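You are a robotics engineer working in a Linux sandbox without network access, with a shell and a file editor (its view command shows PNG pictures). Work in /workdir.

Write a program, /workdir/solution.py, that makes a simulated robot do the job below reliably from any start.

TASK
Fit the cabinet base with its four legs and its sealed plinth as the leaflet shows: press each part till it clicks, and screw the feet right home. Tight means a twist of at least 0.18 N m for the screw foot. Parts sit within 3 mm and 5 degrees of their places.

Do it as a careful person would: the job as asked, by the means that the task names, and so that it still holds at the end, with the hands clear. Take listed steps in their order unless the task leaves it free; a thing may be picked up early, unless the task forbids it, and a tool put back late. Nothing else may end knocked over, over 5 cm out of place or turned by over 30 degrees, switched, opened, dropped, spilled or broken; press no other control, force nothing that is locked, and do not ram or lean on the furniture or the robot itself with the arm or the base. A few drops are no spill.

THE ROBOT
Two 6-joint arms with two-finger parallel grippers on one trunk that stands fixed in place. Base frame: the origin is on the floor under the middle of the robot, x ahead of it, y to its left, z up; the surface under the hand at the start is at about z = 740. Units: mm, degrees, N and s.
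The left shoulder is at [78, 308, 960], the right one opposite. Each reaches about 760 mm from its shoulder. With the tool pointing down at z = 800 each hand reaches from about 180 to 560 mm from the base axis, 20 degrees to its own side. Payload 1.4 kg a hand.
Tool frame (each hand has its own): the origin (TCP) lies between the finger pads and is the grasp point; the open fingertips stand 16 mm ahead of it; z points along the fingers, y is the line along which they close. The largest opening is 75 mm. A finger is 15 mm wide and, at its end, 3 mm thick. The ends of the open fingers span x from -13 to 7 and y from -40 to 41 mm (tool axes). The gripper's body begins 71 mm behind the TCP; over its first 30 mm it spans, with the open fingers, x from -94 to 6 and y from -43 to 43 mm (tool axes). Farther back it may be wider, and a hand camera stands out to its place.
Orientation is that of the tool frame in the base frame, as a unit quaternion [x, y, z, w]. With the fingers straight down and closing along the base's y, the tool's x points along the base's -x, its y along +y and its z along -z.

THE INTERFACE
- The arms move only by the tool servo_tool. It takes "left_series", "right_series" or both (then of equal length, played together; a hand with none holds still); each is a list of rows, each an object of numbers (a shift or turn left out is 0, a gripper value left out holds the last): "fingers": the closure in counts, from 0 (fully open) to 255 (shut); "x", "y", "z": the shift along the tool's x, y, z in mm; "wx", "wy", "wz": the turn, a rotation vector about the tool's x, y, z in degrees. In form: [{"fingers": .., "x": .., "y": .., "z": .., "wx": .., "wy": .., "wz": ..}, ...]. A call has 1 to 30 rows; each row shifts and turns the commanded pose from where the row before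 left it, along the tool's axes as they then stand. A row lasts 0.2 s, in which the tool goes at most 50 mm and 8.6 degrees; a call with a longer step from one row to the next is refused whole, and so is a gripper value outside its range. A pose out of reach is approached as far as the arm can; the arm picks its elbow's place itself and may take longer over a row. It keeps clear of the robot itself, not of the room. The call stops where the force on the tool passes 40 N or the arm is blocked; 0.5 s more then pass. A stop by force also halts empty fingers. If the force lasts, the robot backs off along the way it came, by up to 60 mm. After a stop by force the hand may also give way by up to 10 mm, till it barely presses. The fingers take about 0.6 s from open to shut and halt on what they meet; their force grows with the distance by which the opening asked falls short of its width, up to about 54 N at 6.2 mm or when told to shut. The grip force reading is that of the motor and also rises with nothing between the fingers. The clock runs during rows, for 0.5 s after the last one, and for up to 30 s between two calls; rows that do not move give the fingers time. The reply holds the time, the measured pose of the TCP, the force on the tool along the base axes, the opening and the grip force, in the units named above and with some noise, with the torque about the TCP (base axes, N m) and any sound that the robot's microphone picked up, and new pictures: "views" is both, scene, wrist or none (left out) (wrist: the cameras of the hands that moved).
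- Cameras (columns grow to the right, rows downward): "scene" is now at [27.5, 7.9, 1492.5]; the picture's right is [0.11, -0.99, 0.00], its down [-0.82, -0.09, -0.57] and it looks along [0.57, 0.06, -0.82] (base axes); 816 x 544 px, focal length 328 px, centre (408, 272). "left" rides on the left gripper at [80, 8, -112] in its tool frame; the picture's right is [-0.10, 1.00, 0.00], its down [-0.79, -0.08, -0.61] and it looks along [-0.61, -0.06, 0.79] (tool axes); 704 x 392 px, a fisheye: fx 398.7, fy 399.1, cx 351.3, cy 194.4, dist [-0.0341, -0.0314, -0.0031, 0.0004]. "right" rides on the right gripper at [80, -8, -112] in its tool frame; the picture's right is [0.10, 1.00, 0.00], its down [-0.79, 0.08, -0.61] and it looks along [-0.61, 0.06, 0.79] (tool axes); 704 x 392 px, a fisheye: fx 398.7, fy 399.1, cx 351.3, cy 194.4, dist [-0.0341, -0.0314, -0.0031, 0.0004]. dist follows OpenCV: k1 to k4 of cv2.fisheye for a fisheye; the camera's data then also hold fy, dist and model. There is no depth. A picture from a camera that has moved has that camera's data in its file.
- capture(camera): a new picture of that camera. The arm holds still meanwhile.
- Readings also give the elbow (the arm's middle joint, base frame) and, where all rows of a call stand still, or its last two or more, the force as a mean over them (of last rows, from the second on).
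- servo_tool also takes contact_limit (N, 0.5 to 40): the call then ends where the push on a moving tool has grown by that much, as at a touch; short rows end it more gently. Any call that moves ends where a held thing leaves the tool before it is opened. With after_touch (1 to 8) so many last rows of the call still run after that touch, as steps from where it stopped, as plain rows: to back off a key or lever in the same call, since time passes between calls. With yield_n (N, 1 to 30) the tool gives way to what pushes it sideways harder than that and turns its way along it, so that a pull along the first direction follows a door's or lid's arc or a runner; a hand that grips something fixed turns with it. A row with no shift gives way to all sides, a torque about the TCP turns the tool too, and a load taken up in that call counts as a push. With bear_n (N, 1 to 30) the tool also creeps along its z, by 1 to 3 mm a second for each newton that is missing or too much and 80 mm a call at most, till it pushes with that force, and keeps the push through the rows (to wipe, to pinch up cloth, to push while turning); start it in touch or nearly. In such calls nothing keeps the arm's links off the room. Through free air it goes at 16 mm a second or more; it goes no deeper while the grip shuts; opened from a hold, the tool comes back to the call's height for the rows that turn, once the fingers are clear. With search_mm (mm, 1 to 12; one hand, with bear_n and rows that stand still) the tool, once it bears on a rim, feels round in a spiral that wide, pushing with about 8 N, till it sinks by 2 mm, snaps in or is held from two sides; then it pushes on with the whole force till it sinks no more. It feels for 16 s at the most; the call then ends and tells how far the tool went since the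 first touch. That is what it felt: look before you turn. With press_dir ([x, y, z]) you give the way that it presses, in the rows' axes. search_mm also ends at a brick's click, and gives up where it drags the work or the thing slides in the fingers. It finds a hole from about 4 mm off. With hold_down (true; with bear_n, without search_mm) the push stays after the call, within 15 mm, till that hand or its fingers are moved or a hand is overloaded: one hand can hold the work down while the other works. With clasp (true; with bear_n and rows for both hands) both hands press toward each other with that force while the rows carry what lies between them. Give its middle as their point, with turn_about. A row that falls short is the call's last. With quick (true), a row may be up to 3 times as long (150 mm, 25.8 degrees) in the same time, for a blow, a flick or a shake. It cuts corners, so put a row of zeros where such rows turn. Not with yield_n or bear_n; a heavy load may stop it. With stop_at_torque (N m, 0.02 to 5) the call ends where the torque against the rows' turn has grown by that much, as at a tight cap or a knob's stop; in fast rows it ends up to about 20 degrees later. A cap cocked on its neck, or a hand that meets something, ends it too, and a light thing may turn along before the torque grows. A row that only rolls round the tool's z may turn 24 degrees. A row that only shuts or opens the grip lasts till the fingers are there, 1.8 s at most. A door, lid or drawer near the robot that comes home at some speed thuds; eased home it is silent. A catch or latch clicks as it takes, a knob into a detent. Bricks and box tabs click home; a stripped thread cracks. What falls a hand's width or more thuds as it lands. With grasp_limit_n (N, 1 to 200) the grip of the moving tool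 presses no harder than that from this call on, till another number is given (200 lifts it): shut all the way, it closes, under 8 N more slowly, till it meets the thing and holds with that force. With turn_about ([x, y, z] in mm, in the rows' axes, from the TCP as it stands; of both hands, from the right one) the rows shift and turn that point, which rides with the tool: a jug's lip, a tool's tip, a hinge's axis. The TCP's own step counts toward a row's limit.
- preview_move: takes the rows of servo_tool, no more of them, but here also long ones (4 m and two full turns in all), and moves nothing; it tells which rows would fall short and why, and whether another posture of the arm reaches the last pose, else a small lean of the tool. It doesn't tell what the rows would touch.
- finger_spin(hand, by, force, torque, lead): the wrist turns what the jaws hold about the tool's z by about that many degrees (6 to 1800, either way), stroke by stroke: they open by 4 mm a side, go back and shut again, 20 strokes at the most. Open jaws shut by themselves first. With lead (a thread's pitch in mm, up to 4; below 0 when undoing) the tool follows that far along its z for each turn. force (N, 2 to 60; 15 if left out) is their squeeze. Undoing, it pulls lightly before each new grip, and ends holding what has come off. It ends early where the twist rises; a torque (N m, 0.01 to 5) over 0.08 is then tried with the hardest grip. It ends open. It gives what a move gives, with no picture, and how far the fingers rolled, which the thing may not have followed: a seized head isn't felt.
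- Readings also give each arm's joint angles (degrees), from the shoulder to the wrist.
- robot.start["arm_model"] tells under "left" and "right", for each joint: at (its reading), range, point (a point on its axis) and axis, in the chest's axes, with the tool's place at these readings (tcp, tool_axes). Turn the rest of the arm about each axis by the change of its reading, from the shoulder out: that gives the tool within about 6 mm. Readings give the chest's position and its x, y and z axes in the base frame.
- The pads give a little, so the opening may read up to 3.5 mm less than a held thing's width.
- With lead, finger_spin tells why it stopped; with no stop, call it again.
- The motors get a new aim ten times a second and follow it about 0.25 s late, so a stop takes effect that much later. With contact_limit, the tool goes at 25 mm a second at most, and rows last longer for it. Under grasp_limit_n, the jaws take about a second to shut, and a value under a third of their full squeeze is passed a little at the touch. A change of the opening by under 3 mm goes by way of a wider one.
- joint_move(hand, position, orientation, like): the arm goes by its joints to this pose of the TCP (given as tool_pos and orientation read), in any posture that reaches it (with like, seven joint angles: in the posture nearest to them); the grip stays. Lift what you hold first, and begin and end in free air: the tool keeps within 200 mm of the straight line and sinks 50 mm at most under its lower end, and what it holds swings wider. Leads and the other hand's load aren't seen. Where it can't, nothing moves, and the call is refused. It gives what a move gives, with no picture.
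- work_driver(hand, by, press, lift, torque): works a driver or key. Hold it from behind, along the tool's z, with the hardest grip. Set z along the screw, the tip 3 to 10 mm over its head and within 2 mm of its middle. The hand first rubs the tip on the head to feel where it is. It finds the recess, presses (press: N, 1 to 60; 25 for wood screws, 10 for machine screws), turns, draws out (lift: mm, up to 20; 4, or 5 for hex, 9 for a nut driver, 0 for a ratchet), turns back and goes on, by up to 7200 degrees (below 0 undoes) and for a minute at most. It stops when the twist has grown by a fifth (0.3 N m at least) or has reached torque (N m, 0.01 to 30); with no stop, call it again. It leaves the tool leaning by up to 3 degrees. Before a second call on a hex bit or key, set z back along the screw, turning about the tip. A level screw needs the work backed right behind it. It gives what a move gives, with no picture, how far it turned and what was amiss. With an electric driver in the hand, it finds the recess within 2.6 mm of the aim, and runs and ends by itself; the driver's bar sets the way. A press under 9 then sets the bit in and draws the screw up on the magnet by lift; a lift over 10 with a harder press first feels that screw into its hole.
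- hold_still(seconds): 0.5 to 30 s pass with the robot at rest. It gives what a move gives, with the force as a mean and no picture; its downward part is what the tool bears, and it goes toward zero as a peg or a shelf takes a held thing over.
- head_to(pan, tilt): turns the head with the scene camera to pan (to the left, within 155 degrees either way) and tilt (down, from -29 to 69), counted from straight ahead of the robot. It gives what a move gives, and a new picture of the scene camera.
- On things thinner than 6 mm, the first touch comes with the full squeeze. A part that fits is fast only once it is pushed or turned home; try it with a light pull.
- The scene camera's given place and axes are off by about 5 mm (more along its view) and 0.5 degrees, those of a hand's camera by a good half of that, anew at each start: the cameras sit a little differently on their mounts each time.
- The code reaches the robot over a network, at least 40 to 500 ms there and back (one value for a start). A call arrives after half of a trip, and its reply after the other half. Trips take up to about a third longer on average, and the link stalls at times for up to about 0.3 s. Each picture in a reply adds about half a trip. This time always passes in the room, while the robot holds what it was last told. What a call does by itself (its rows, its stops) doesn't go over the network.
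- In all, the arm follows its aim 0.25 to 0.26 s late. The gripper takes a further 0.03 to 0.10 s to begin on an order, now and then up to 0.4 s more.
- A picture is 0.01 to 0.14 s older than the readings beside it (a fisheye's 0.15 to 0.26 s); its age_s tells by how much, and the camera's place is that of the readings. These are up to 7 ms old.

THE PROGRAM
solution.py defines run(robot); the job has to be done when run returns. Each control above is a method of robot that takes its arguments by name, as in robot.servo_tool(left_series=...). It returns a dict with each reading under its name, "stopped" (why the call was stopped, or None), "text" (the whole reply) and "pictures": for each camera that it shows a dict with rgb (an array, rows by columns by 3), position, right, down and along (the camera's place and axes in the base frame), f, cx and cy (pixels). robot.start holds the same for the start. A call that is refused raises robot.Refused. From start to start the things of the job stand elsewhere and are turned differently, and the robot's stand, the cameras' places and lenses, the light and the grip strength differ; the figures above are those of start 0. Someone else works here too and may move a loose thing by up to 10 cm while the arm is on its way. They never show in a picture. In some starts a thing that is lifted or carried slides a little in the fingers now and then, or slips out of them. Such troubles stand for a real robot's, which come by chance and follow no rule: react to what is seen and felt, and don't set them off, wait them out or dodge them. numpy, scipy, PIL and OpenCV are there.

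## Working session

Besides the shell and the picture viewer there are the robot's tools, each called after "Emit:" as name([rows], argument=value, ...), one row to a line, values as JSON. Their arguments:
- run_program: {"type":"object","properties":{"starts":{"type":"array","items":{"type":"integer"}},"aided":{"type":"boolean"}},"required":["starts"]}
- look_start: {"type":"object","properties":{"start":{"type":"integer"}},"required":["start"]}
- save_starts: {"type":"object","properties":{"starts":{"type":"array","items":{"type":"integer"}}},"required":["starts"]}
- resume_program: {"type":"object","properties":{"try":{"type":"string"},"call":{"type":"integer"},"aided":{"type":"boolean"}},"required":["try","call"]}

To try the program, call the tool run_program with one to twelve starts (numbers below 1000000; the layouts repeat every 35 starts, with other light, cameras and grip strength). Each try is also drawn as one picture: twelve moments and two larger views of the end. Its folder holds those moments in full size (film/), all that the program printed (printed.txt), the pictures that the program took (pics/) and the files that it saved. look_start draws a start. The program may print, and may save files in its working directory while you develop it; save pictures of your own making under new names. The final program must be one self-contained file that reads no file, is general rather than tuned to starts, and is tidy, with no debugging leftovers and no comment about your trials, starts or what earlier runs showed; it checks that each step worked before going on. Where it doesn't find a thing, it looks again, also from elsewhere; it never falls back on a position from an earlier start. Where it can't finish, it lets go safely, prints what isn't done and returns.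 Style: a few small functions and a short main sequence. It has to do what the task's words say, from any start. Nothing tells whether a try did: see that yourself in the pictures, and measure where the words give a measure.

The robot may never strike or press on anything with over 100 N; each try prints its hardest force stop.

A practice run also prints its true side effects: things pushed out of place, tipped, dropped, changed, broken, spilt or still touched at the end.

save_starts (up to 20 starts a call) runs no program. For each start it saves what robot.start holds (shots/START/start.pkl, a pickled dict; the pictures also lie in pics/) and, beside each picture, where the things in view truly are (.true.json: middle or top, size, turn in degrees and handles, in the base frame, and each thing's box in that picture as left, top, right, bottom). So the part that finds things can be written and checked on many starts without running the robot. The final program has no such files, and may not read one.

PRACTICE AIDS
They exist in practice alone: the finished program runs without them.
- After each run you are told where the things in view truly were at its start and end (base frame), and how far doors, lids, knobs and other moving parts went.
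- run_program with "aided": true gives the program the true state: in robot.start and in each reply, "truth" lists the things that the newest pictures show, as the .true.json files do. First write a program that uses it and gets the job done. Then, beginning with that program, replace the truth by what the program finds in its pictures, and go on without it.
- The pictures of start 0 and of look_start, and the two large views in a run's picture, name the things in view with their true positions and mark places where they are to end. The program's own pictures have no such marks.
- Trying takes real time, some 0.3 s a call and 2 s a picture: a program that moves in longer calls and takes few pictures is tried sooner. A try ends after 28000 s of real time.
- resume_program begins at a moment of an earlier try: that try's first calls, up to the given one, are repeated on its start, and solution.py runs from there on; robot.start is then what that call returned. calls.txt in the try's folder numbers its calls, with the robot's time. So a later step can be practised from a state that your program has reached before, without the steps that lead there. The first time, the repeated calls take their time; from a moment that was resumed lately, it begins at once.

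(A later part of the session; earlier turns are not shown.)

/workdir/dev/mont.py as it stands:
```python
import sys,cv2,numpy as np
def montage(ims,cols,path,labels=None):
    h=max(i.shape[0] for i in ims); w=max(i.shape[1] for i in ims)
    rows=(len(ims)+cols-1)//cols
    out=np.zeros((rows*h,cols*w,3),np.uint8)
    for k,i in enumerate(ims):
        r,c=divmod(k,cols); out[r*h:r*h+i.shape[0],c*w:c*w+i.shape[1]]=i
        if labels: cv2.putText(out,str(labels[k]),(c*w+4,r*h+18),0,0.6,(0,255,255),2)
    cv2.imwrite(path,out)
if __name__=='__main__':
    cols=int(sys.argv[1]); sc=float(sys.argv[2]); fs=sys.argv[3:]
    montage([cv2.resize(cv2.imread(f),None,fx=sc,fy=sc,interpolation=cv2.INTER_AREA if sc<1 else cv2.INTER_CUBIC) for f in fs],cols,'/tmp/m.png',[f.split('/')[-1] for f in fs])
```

```bash
cd /workdir && cat src/f_calibrate.py src/h_grasp.py; cat dev/mk.sh dev/rec.py
```

```text
# ---------------------------------------------------------------- calibration on the panel

CELL = 2.0   # mm a pixel of a plan view


def plan_points(cells, height):
    cells = np.asarray(cells, float)
    return np.stack([100 + CELL * cells[..., 1], CELL * cells[..., 0] - 900, 0 * cells[..., 0] + height], -1)


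def plan_view(view, height):
    """The scene picture as a map of the level plane at this height."""
    cells = np.dstack(np.meshgrid(np.arange(1800 / CELL), np.arange(850 / CELL)))
    return sample(view.rgb, view.project(plan_points(cells, height)))


def patches(mask, least):
    """The pixels of each connected patch of a mask, the largest first."""
    count, labels, stats, _ = cv2.connectedComponentsWithStats(np.uint8(mask))
    order = sorted(range(1, count), key=lambda k: -stats[k, 4])
    return [np.argwhere(labels == k)[:, ::-1] for k in order if stats[k, 4] >= least]


def box_around(cells, height):
    """The pose (x along its length), length and width of the least rectangle round a patch."""
    a, b, c, _ = plan_points(cv2.boxPoints(cv2.minAreaRect(np.float32(cells))), height)
    short, long = sorted((a - b, c - b), key=norm)
    return aligned((a + c) / 2, Z, np.cross(Z, long)), norm(long), norm(short)


def find_panel(view):
    """The panel's pose in a scene picture, found by its blue stripe."""
    red, _, blue = np.moveaxis(plan_view(view, TABLE + 18), 2, 0)
    fits = []
    for cells in patches((blue > 1.5 * red) & (blue > 80), 250):
        T, length, width = box_around(cells, TABLE + 18)
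        for angle in (0, 180) if length < 330 and width < 35 else ():
            guess = slide(view, PANEL, T @ turn(Z * angle) @ shift(-124 * Y), 6 + (310 - min(length, 300)) / 4, 1.5)[1]
            fits.append(fit([view], PANEL, guess, (0.6, 0.6, 5, 20, 20, 10), (6, 4, 3, 2)))
    best = max(fits, key=lambda found: found.support, default=None)
    return best.T if best and best.support > 0.4 else None


def calibration_views(bench, arm):
    """Pictures of the panel from postures that differ as much as they can."""
    options = []
    for yaw, pitch, lean, distance in product(range(-150, 151, 30), (-15, 5, 25), (-25, 0, 25), (310, 370, 440)):
        T = downward(yaw, pitch) @ turn(X * lean)
        T = shift(bench.panel.at) @ T @ shift(distance * np.array([0.42, 0, -0.9]) - arm.mount[:3, 3])
        q = arm.joints_for(T, 6)
        if q is not None and T[2, 3] > 900 and bench.clearance(arm.balls(q, OPEN)) > 45:
            options.append(q)
    if len(options) < 10:
        raise Setback("the panel is out of reach")
    chosen = [options[len(options) // 2]]
    while len(chosen) < 10:
        chosen.append(max(options, key=lambda q: norm((q - chosen) * [1, 1, 1, 1, 1, 0.5], axis=1).min()))
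    views = []
    for q in sorted(chosen, key=lambda q: q[5]):
        travel(bench, arm, q, OPEN)
        views.append(arm.look())
    park(bench, arm)
    return views


def find_fingers(arm, views):
    """Corrects the camera's mount by where the open fingers appear."""
    marks = []
    for side in (-1, 1):
        for a, b, out, step in [((6, 2.9, 13), (6, 6.8, -9), Y, 1.5), ((6, 10.85, -20), (6, 20.1, -42), Y, 3),
                                ((-8.5, 0, 13), (-34.5, 0, -25), -Y, 3), ((6, 0.3, 15.2), (6, 1.8, 15.2), Z, 0.3)]:
            mirror, gap = np.array([1, side, 1]), Y * OPEN / 2
            marks.append(line_edge((a + gap) * mirror, (b + gap) * mirror, out * mirror, step, 1))
    fingers = Shape("fingers", boxes=[(-7, 6, -40, 40, -50, 16)], marks=np.vstack(marks))
    mean = copy(views[0])
    mean.rgb, mean.free, mean.T = np.mean([view.rgb for view in views], 0), np.ones_like(mean.free), arm.mount
    found = fit([mean], fingers, slide(mean, fingers, np.eye(4), 24, 2)[1], (0.2, 0.2, 0.2, 3, 3, 3),
                (12, 8, 5, 3, 2, 2), prior=np.eye(4))
    print('fingers', found.support, untwist(found.T))
    if found.support < 0.5:
        raise Setback(f"the {arm.side} camera does not show the fingers")
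    arm.mount = inv(found.T) @ arm.mount


def adjust(bench, sightings):
    """Fits both arms' errors and the panel's place to the sightings (arm, view, fit) of the panel."""
    spread = np.r_[0.7, 6, 6, np.tile(np.r_[0.5, 0.7, 1.2, 3, 3, 3, 0.01, 0.1, 0.15, 0.25, 0.3, 0.3,
                                            0.5, 0.8, 0.01, 7, 5, 4, [0.3] * 3, [0.5] * 3], 2)]
    start, x = bench.panel.T, np.r_[0, 0, 0, np.ravel([arm.errors for arm in bench.arms])]
    scatter = np.diag([0.1, 0.1, 0.1, 0.5, 0.5, 0.5]) ** 2
    scales = [np.linalg.cholesky(inv(2 * inv(found.information) + scatter)).T for _, _, found in sightings]

    def misses(x):
        bench.panel.T = start @ twist([0, 0, x[0], x[1], x[2], 0])
        bench.arms[0].errors, bench.arms[1].errors = x[3:].reshape(2, 4, 6)
        return np.array([scale @ untwist(inv(arm.camera_at(view.q) @ inv(view.T) @ found.T) @ bench.panel.T)
                         for scale, (arm, view, found) in zip(scales, sightings)])

    for tolerance in (100, 20, 6, 4, 4):
        miss = misses(x)
        slope = np.array([(misses(x + step) - miss).ravel() / 0.01 for step in 0.01 * np.eye(len(x))])
        weight = np.repeat(1 / (1 + (norm(miss, axis=1) / tolerance) ** 2), 6)
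        x = x - solve(slope * weight @ slope.T + np.diag(spread ** -2.0),
                      slope @ (weight * miss.ravel()) + x / spread ** 2)
    return norm(misses(x), axis=1)


def calibrate(bench, scene):
    """Calibrates both arms, their cameras and the scene camera on the panel."""
    seen, sightings, wide = bench.panel.T, [], (8, 8, 8, 40, 40, 40)
    bench.panel.T = level(seen, TABLE + 18)
    for arm in bench.arms:
        views = calibration_views(bench, arm)
        find_fingers(arm, views)
        for view in views:
            arm.register(view, OPEN)
            guesses = [slide(view, PANEL, seen @ turn(Z * angle), 72, 4)[1] for angle in (-5, 0, 5)]
            fits = [fit([view], PANEL, guess, wide, (20, 14, 10, 6, 3, 2)) for guess in guesses]
            sightings.append((arm, view, max(fits, key=lambda found: found.support)))
    print(np.array([f.support for _, _, f in sightings]))
    print(adjust(bench, [sighting for sighting in sightings if sighting[2].support > 0.55]))
    sightings = [(arm, arm.register(view, OPEN), fit([view], PANEL, bench.panel.T, wide)) for arm, view, _ in sightings]
    misses = adjust(bench, sightings)
    print(misses, untwist(bench.panel.T), [arm.errors for arm in bench.arms])
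    if np.median(misses.reshape(2, -1), 1).max() > 5:
        raise Setback("the arms could not be calibrated on the panel")
    bench.scene_error = inv(scene.T) @ bench.panel.T @ inv(seen) @ scene.T


# ---------------------------------------------------------------- picking things up

PINCH = np.array([0, 0, 9.0])    # the point of the tool that is laid on the gripped thing
ROUND = {SOCKET: (8.5, 38), TUBE: (24, 32), FOOT: (11.5, 51)}   # height and width of the grip


def grips(shape, pitch):
    """The ways to grip a shape at a pitch: the tool's pose in the shape's frame, and the width."""
    if shape in ROUND:
        spots = [(ROUND[shape][0] * Z, yaw, ROUND[shape][1]) for yaw in range(0, 360, 15)]
    elif shape is CLIP:
        spots = [(2.5 * Z, yaw + side, 40) for yaw in range(-30, 31, 15) for side in (90, 270)]
    return [(shift(at) @ downward(yaw, pitch) @ shift(-PINCH), width) for at, yaw, width in spots]


def awkwardness(bench, arm, T, opening, ignore, rise):
    """A cost for working at a tool pose, coming from some way above it (infinite: impossible)."""
    postures = [arm.joints_for(shift(up * Z) @ T, 4) for up in (0, rise / 2, rise)]
    if any(q is None for q in postures):
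        return np.inf
    balls = np.array([arm.balls(q, opening) for q in postures])
    tips = norm(balls[0, :, :3] - T[:3, 3], axis=1) < 55
    gap = min(bench.clearance(balls[:, tips], ignore).min() + 4, bench.clearance(balls[:, ~tips], ignore).min())
    room = np.min([np.array(postures) - arm.limits[0], arm.limits[1] - postures])
    stretch = max(0, -30 - min(q[2] for q in postures))
    return np.inf if gap < 4 else 100 / min(gap, 15) + 100 / room + stretch + abs(postures[0][4:]).sum() / 15


#!/bin/bash
# mk.sh main.py [state.pkl]
cd /workdir; cat src/*.py dev/rec.py dev/x.py > solution.py
if [ -n "$2" ]; then python3 -c "
import pickle,base64
S=pickle.load(open('$2','rb')); S['arm_model']=pickle.load(open('shots/0/start.pkl','rb'))['arm_model']
print('import base64; STATE=pickle.loads(base64.b64decode(%r))'%base64.b64encode(pickle.dumps(S)))" >> solution.py; fi
cat $1 >> solution.py; python3 -m py_compile solution.py
# ---- development harness
import pickle, sys, time, traceback
np.set_printoptions(precision=1,suppress=True,linewidth=200)
_LOG=[]; _VIEWS=[]; _OUT=open('log.txt','w'); _print=print
def print(*a): _print(f'[{_N[0]}]',*a,file=_OUT,flush=True)
_N=[0]; TRUTH={}
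class Rec:
    def __init__(s,r): s._r=r; s.start=r.start; s.Refused=r.Refused; TRUTH['t']=r.start.get('truth')
    def __getattr__(s,n):
        def f(**k):
            r=getattr(s._r,n)(**k); _N[0]+=1
            if r.get('truth'): TRUTH['t']=r['truth']
            _LOG.append((n,k,{a:b for a,b in r.items() if a!='pictures'}))
            ex=[l for l in r['text'].split('\n') if not l.startswith(('t:','left_','right_','chest','head','taken','stops so far','left joints','right joints'))]
            if ex or r['stopped']: print('   >>',ex,r['stopped'])
            return r
        return f
_look=Arm.look
def _l(s,*a,**k):
    v=_look(s,*a,**k); _VIEWS.append(dict(n=_N[0],side=s.side,T=v.T,q=v.q,tool=v.tool,w=s.width,truth=TRUTH['t'])); v.n=_N[0]; return v
Arm.look=_l
def show(name,view,items,size=420,gamma=.6,pad=1.3,screens=()):
    px=[view.project(seen_edges(view,s,T,screens if k else ())[:,:3]) for k,(s,T) in enumerate(items)]
    a=np.vstack([p for p,(s,T) in zip(px,items) if s is not PANEL or len(items)==1])
    if not len(a): a=np.array([[0,0],[700,390.]])
    c=(a.min(0)+a.max(0))/2; r=max(10,(a.max(0)-a.min(0)).max()/2*pad); k=size/2/r*(-1 if view.lens is not None else 1)
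    M=np.array([[k,0,size/2-k*c[0]],[0,k,size/2-k*c[1]]])
    im=(view.rgb[...,::-1]/255)**gamma*255; im[view.free<.5,0]+=25
    im=np.ascontiguousarray(np.clip(cv2.warpAffine(np.float32(im),M,(size,size),flags=cv2.INTER_CUBIC),0,255).astype(np.uint8))
    for p,col in zip(px,[(0,0,255),(0,255,0),(255,255,0),(0,255,255)]*9):
        for u in p@M[:,:2].T+M[:,2]: cv2.circle(im,tuple(int(x*8) for x in u),7,col,-1,cv2.LINE_AA,3)
    cv2.imwrite(f'd{_N[0]:04d}_{name}.jpg',im)
def dump(bench,name='state'):
    pickle.dump(dict(n=_N[0],things=[(t.shape.name,t.T,t.fitted) for t in bench.things],scene_error=bench.scene_error,
        arms=[{**{k:getattr(a,k) for k in('errors','mount','aim','lean','play','grip')},'held':bench.things.index(a.held) if a.held in bench.things else None} for a in bench.arms]),open(f'{name}{_N[0]:04d}.pkl','wb'))
def restore(robot,S):
    from numpy import array
    robot.start.setdefault('arm_model',S['arm_model']); robot.start['pictures']={h:dict(rgb=np.zeros((9,9,3)),f=1,cx=0,cy=0,position=[0,0,0],along=[0,0,1.],down=[0,1.,0]) for h in('left','right')}
    b=Bench(robot); sh={s.name:s for s in globals().values() if isinstance(s,Shape)}
    b.things=[Thing(sh[n],T,f) for n,T,f in S['things']]; b.panel=[t for t in b.things if t.shape is PANEL][0]; b.scene_error=S['scene_error']
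    for a,d in zip(b.arms,S['arms']):
        a.__dict__.update(d); a.held=None if d['held'] is None else b.things[d['held']]
    _N[0]=S['n']; return b
def harness(main):
    def run(robot):
        t0=time.time(); c0=time.process_time()
        try: main(Rec(robot))
        except Exception: print(traceback.format_exc()); _print('EXC',traceback.format_exc()[-300:])
        print('real',time.time()-t0,'cpu',time.process_time()-c0,'pics',len(_VIEWS))
        pickle.dump((_LOG,_VIEWS),open('log.pkl','wb'))
    return run
def true_things(truth):
    sh={s.name:s for s in (SOCKET,TUBE,FOOT,CLIP,BOARD)}; out=[]
    for t in truth:
        if t['name'] in sh:
            T=shift(t['centre'])@turn(Z*t['yaw'])@shift({'plinth clip':-8.5*Y,'plinth board':5*Y}.get(t['name'],0*Y)); out.append(Thing(sh[t['name']],T))
    return out
```

```bash
cd /workdir && cat dev/x.py dev/m2.py dev/lib.py dev/truth.py dev/mr.py
```

```text
def tr(shape,near):
    th=[t for t in true_things(TRUTH['t']) if t.shape is shape]; 
    tp=[t for t in TRUTH['t'] if 'panel' in t['name']]
    return [(t['centre'],t['yaw'],t['tilt']) for t in TRUTH['t'] if t['name']==shape.name and norm(np.array(t['centre'])-near)<40],[(t['centre'],t['yaw']) for t in tp]
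def shake(a,T,bias=0,amp=2.6,n=10):
    q=a.joints_for(T)
    a.send([q+bias+SLACK*amp*(1-k/n)*(-1)**k*[1,1,-1,1,1,1] for k in range(n+1)],rest=0); a.lean=np.zeros(6); a.play=np.zeros(6)
def best(b,a,t,T,pitches,rise,ignore):
    c=[(awkwardness(b,a,T@G,min(75,w+22),ignore,rise)+abs(p)/2,i,G,w,p) for p in pitches for i,(G,w) in enumerate(grips(t.shape,p))]
    return min(c,key=lambda c:c[0])
def xpick(b,a,t,p,G=None):
    c,_,G0,w,p=best(b,a,t,t.T,[p],55,[t]); print('pick',t.shape.name,t.at,c)
    G=G0 if G is None else G
    travel(b,a,a.joints_for(shift(50*Z)@t.T@G),75); v=a.look()
    F=fit([v],t.shape,slide(v,t.shape,t.T,30,1.5)[1],(2,2,3 if t.shape is CLIP else .01,9,9,2),prior=t.T); print(F.support,F.T[:3,3]-t.at); t.T=F.T
    a.move(t.T@G,8,min(75,w+22)); print('at',untwist(inv(t.T@G)@a.tool)); a.settle(t.T@G,within=1.2,tries=3); print('at',untwist(inv(t.T@G)@a.tool))
    a.set_fingers(0); a.send([],rest=2); print('width',a.width); assert abs(a.width-w)<5; a.held,a.grip=t,inv(a.tool)@t.T
    a.move(shift(45*Z)@a.tool,8); inhand(a); return p
def inhand(a):
    v=a.look(); t=a.held; v.T=inv(v.tool)@v.T
    F=fit([v],t.shape,a.grip,(5,5,3 if t.shape is CLIP else .01,3,3,3),(12,8,5,3,2,2)); show('h',v,[(t.shape,F.T)]); print('inhand',F.support,untwist(inv(a.grip)@F.T),F.T[:3,3],F.T[:3,2]); a.grip=F.T
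def state(a,goal,tag=''):
    P=inv(goal)@a.tool@a.grip; print(tag,'tip',carry(P,a.held.shape.bottom*Z)-a.held.shape.bottom*Z,'lean',P[:2,2]*57.3,'F',a.force)
def load(a,q,F):
    return a.jacobian(q,carry(a.grip,a.held.shape.bottom*Z))[:3].T@F/STIFFNESS
def aimgoal(b,a,goal,rise,ignore=()):
    c=[(awkwardness(b,a,goal@turn(Z*y)@inv(a.grip),a.width+15,ignore,rise),y) for y in range(0,360,10)]
    print('place',min(c)); return goal@turn(Z*min(c)[1])
def xhover(b,a,goal,rise,depth,free=True):
    t=a.held
    if free: goal=aimgoal(b,a,goal,rise,[x for x in b.things if x.fitted])
    travel(b,a,a.joints_for(shift(rise*Z)@goal@inv(a.grip))); v=a.look()
    F=fit([v],PANEL,b.panel.T,(.3,.3,.5,3,3,1),screens=[Thing(t.shape,a.tool@a.grip)]); show('t',v,[(PANEL,F.T)]+[(x.shape,F.T@inv(b.panel.T)@x.T) for x in b.things if x.fitted and norm(x.at[:2]-goal[:2,3])<20]+[(t.shape,a.tool@a.grip)]); print(F.support,untwist(inv(b.panel.T)@F.T))
    goal=F.T@inv(b.panel.T)@goal
    T=shift((depth+2.5)*Z)@goal@inv(a.grip); a.move(T,4); state(a,goal,'hover'); a.settle(T,carry(a.grip,t.shape.bottom*Z)); state(a,goal,'settled'); return goal
def xpress(b,a,goal,forces,step=2):
    n=a.clicks
    for f in forces:
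        h=(inv(goal)@a.tool@a.grip)[2,3]; q=a.joints_for(shift(max(h-step,0)*Z)@goal@inv(a.grip))
        a.send([q+load(a,q,-f*Z)]*2); state(a,goal,f)
        if a.clicks>n: break
    a.look(); print(tr(a.held.shape,goal[:3,3]))
def xrelease(b,a,goal,up=50):
    t=a.held; a.send(list(np.linspace(a.aim,a.q,3))); a.lean*=0; state(a,goal,'relaxed'); a.set_fingers(a.width+18); a.held=None; t.T=goal; t.fitted=True
    a.move(shift(up*Z)@a.tool); v=a.look(); show('r',v,[(t.shape,goal)]); print(tr(t.shape,goal[:3,3])); a.send([]); dump(b)
def near(b,shape,x,y): return min(b.all(shape),key=lambda t:norm(t.at[:2]-[x,y]))
@harness
def run(robot):
    b=restore(robot,STATE); a=b.arms[1]
    g=twist([0.01817744788070749, 0.1859062917546917, -81.12840707488662, 408.5352757830227, -156.8779795372715, 838.5813231399785])
    def rep(r,tag):
        a.read(r); state(a,g,tag); a.look(); print(r['t'],a.width,a.q,r['right_torque'],tr(FOOT,g[:3,3]))
    rep(robot.servo_tool(right_series=[{'x':0}]*5,bear_n=8,search_mm=6),'search')
    for by in (60,120,360,720,720):
        r=robot.finger_spin(hand='right',by=by,lead=3,torque=0.3); rep(r,by)
    print(TRUTH['t'])
import glob,sys,pickle,json,os
os.environ['OMP_NUM_THREADS']='1'; os.environ['OPENBLAS_NUM_THREADS']='1'
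sys.path.insert(0,'/workdir/dev')
for _f in sorted(glob.glob('/workdir/src/*.py')): exec(compile(open(_f).read(),_f,'exec'))
from mont import montage
np.set_printoptions(precision=2,suppress=True,linewidth=200)
def loadpic(f):
    d=json.load(open(f[:-4]+'.json')); d['rgb']=cv2.imread(f)[...,::-1]; return View(d)
def draw(view,items,size=300,gamma=.6,pad=1.25,flip=True,screens=()):
    px=[view.project(seen_edges(view,s,T,screens)[:,:3]) for s,T in items]
    a=np.vstack(px)
    if not len(a): a=np.array([[0,0],[700,390.]])
    c=(a.min(0)+a.max(0))/2; r=max(10,(a.max(0)-a.min(0)).max()/2*pad); k=size/2/r*(-1 if flip and view.lens is not None else 1)
    M=np.array([[k,0,size/2-k*c[0]],[0,k,size/2-k*c[1]]])
    im=(view.rgb[...,::-1]/255)**gamma*255; im[view.free<.5,0]+=40
    im=np.ascontiguousarray(np.clip(cv2.warpAffine(np.float32(im),M,(size,size),flags=cv2.INTER_CUBIC),0,255).astype(np.uint8))
    for p,col in zip(px,[(0,0,255),(0,255,0),(255,255,0),(0,255,255)]*9):
        for u in p@M[:,:2].T+M[:,2]: cv2.circle(im,tuple(int(x*8) for x in u),7,col,-1,cv2.LINE_AA,3)
    return im
class FakeRobot:
    def __init__(s,k): s.start=pickle.load(open(f'/workdir/shots/{k}/start.pkl','rb'))
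def runviews(R):
    L,V=pickle.load(open(R+'/log.pkl','rb'))
    fs=sorted([f for f in glob.glob(R+'/pics/*.png') if 'scene' not in f and not os.path.basename(f).startswith('000')],key=lambda f:int(os.path.basename(f).split('_')[0]))
    fs=fs[-len(V):]
    for f,v in zip(fs,V): v['f']=f
    return L,V
def getview(v,arm=None):
    w=loadpic(v['f']); w.q=v['q']; w.n=v['n']
    if arm: arm.register(w,v['w'])
    return w
def replay(R,side):
    """yield (call no, aim, q, reply) by integrating rows"""
    k=int(R.split('start')[1].split('_')[0]); L,V=pickle.load(open(R+'/log.pkl','rb')); a=Arm(FakeRobot(k),side); T=a.frames(a.q)[-1]
    for i,(n,kk,r) in enumerate(L):
        if n=='servo_tool' and side+'_series' in kk:
            for row in kk[side+'_series']: T=T@twist([row.get(c,0) for c in ('wx','wy','wz','x','y','z')])
            a.read(r); yield i+1,a.joints_for(T),a.q.copy(),r,a
import json,pickle
def truth(k):
    th={}
    for c in ['scene','left','right']:
        for t in json.load(open(f'/workdir/shots/{k}/pics/000_{c}.true.json'))['things']:
            th[(t['name'],tuple(t['centre']))]=t
    return list(th.values())
import sys,cv2
from mont import montage
cols=int(sys.argv[1]); sc=float(sys.argv[2]); fs=sys.argv[3:]
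def ld(f):
    i=cv2.imread(f)
    if 'left' in f or 'right' in f: i=i[::-1,::-1]
    return cv2.resize(i,None,fx=sc,fy=sc,interpolation=cv2.INTER_AREA if sc<1 else cv2.INTER_CUBIC)
montage([ld(f) for f in fs],cols,'/tmp/m.png',[f.split('/')[-1] for f in fs])
```

View /workdir/start0/pics/000_scene.png

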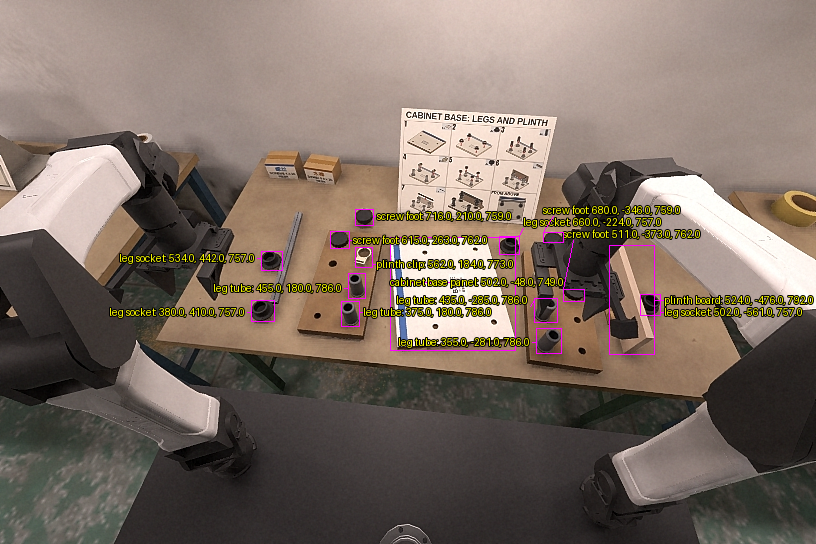

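```bash
cd /workdir && ls runs runs/013_start15 runs/012_start15 | head -120; cat runs/013_start15/log.txt | cut -c1-400 | head -40; cat dev/m1.py
```

```text
runs:
003_start24
004_start24
005_start15
005_start29
005_start6
006_start29
007_start6
008_start15
008_start6
009_start15
010_start15
011_start15
012_start15
013_start15

runs/012_start15:
calls.txt
d0103_h.jpg
d0105_t.jpg
d0131_r.jpg
d0142_h.jpg
d0144_t.jpg
d0159_r.jpg
d0167_h.jpg
d0169_t.jpg
d0178_r.jpg
d0187_h.jpg
d0190_t.jpg
d0215_r.jpg
d0228_h.jpg
d0230_t.jpg
film
film.png
log.pkl
log.txt
pics
printed.txt
solution.py
state0132.pkl
state0160.pkl
state0179.pkl
state0216.pkl
state0244.pkl

runs/013_start15:
calls.txt
film
film.png
log.pkl
log.txt
pics
printed.txt
solution.py
[245]    >> ['the right tool went since the first touch: [1.6, -0.5, 0.1]'] None
[245] search tip [ 0.7  3.1 20.4] lean [0.5 0.7] F [ 0.  -0.1  9. ]
[246] 404.9 49.8 [ 20.5  41.9 -19.   69.6   6.5  -2.6] [-0.03, -0.05, -0.03] ([([421.0, -148.0, 862.0], -79.0, 6)], [([373.0, -37.0, 749.0], -91.0)])
[247]    >> ['fingers rolled: 60.0', 'strokes: 1'] None
[247] 60 tip [3.6 5.2 1.6] lean [-3.3  3.6] F [-0.2  0.1  2.6]
[248] 411.2 64.4 [ 14.9  39.6 -10.7  63.3   5.9  50.8] [0.02, 0.04, 0.02] ([([419.0, -137.0, 862.0], -141.0, 14)], [([373.0, -37.0, 749.0], -91.0)])
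[249]    >> ['fingers rolled: 43.0', 'strokes: 4'] None
[249] 120 tip [  0.1  -1.3 -39.9] lean [-3.2  7.7] F [ 0.7 -0.3  0.7]
[250] 485.9 74.9 [ 14.6  32.   11.2  48.2   4.8 112.2] [-0.02, 0.04, 0.0] ([], [([375.0, -37.0, 749.0], -90.0)])
[251]    >> ['fingers rolled: 27.0', 'strokes: 2'] None
[251] 360 tip [ -3.7  -0.9 -55.7] lean [-4.1  6.2] F [ 1.  -0.1  0.9]
[252] 550.6 74.6 [ 15.8  32.4  14.4  43.1   3.7 114.2] [0.0, 0.02, 0.03] ([], [([375.0, -37.0, 749.0], -90.0)])
[253]    >> ['fingers rolled: 15.0', 'strokes: 2'] None
[253] 720 tip [ -3.4   6.  -59.8] lean [-5.2  4.2] F [1.3 0.3 1.1]
[254] 630.3 74.9 [15.5 36.2  9.2 43.9  3.5 95. ] [-0.02, 0.03, 0.04] ([], [([377.0, -36.0, 749.0], -89.0)])
[255]    >> ['fingers rolled: 0.0', 'strokes: 2', 'stopped: the twist at the wrist rose to the torque asked for'] the twist at the wrist rose to the torque asked for
[255] 720 tip [  0.8   1.6 -71.6] lean [-6.9  2.5] F [-2.1 -0.3 -0. ]
[256] 675.3 74.9 [16.1 40.1  5.6 44.1  2.3 72.8] [-0.01, 0.01, -0.07] ([], [([377.0, -36.0, 749.0], -89.0)])
[256] [{'name': 'cabinet base panel', 'centre': [377.0, -36.0, 749.0], 'size': [320.0, 280.0, 18.0], 'yaw': -89.0, 'tilt': 0, 'foot_top_z': [740.0, 758.0]}, {'name': 'plinth clip', 'centre': [429.0, 79.0, 794.0], 'size': [40.0, 57.0, 16.0], 'yaw': -90.0, 'tilt': 0, 'foot_top_z': [786.0, 802.0]}, {'name': 'plinth clip', 'centre': [504.0, -131.0, 766.0], 'size': [40.0, 57.0, 16.0], 'yaw': -54.0, 'ti
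[256] real 364.45738649368286 cpu 0.31816872999999996 pics 6
@harness
def run(robot):
    b=Bench(robot)
    for a in b.arms: park(b,a)
    sc=b.scene(); b.panel=Thing(PANEL,find_panel(sc)); print(untwist(b.panel.T)); b.things+=[b.panel]+true_things(TRUTH['t'])
    tp=[t for t in TRUTH['t'] if 'panel' in t['name']][0]; TP=shift(np.array(tp['centre'])+9*Z)@turn(Z*tp['yaw'])
    calibrate(b,sc)
    for t in b.things[2:]: t.T=b.panel.T@inv(TP)@t.T
    b.arms[0].send([]); dump(b)
    for a in b.arms:
      for t in b.things:
        if t.shape in (SOCKET,TUBE,FOOT,CLIP) and (t.at[1]-b.panel.at[1])*a.outward>0:
            for p in (0,15,30,45):
                T=shift(t.at+Z*(t.shape.top+55))@downward(heading(t.at-a.base),p); q=a.joints_for(T,6)
                if q is not None and b.clearance(a.balls(q,75))>25: break
            else: continue
            travel(b,a,q); L=[a.aim-a.q]; v=a.look()
            F=fit([v],t.shape,slide(v,t.shape,t.T,40,1.5)[1],(3,3,3,9,9,9)); show('p',v,[(t.shape,F.T)])
            print(t.shape.name,t.at,p,'vis',F.T[:3,3]-t.at,F.T[:2,2]*57,round(F.support,2))
            for n in (3,8,25): a.send([],rest=n); L.append(a.aim-a.q)
            print('   wait',*L); L=[]
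            for amp,n,rep in ((3,14,1),(2,10,2),(2,20,1),(1.6,14,2)):
                a.send([q+3*SLACK*[1,-1,1,-1,1,1]]*3,rest=0)
                a.send([q+SLACK*amp*(1-k/n)*(-1)**k*[1,1,-1,1,1,1] for k in range(n+1) for _ in range(rep)],rest=0); L.append(a.aim-a.q)
            print('   dith',*L)
      park(b,a)
```

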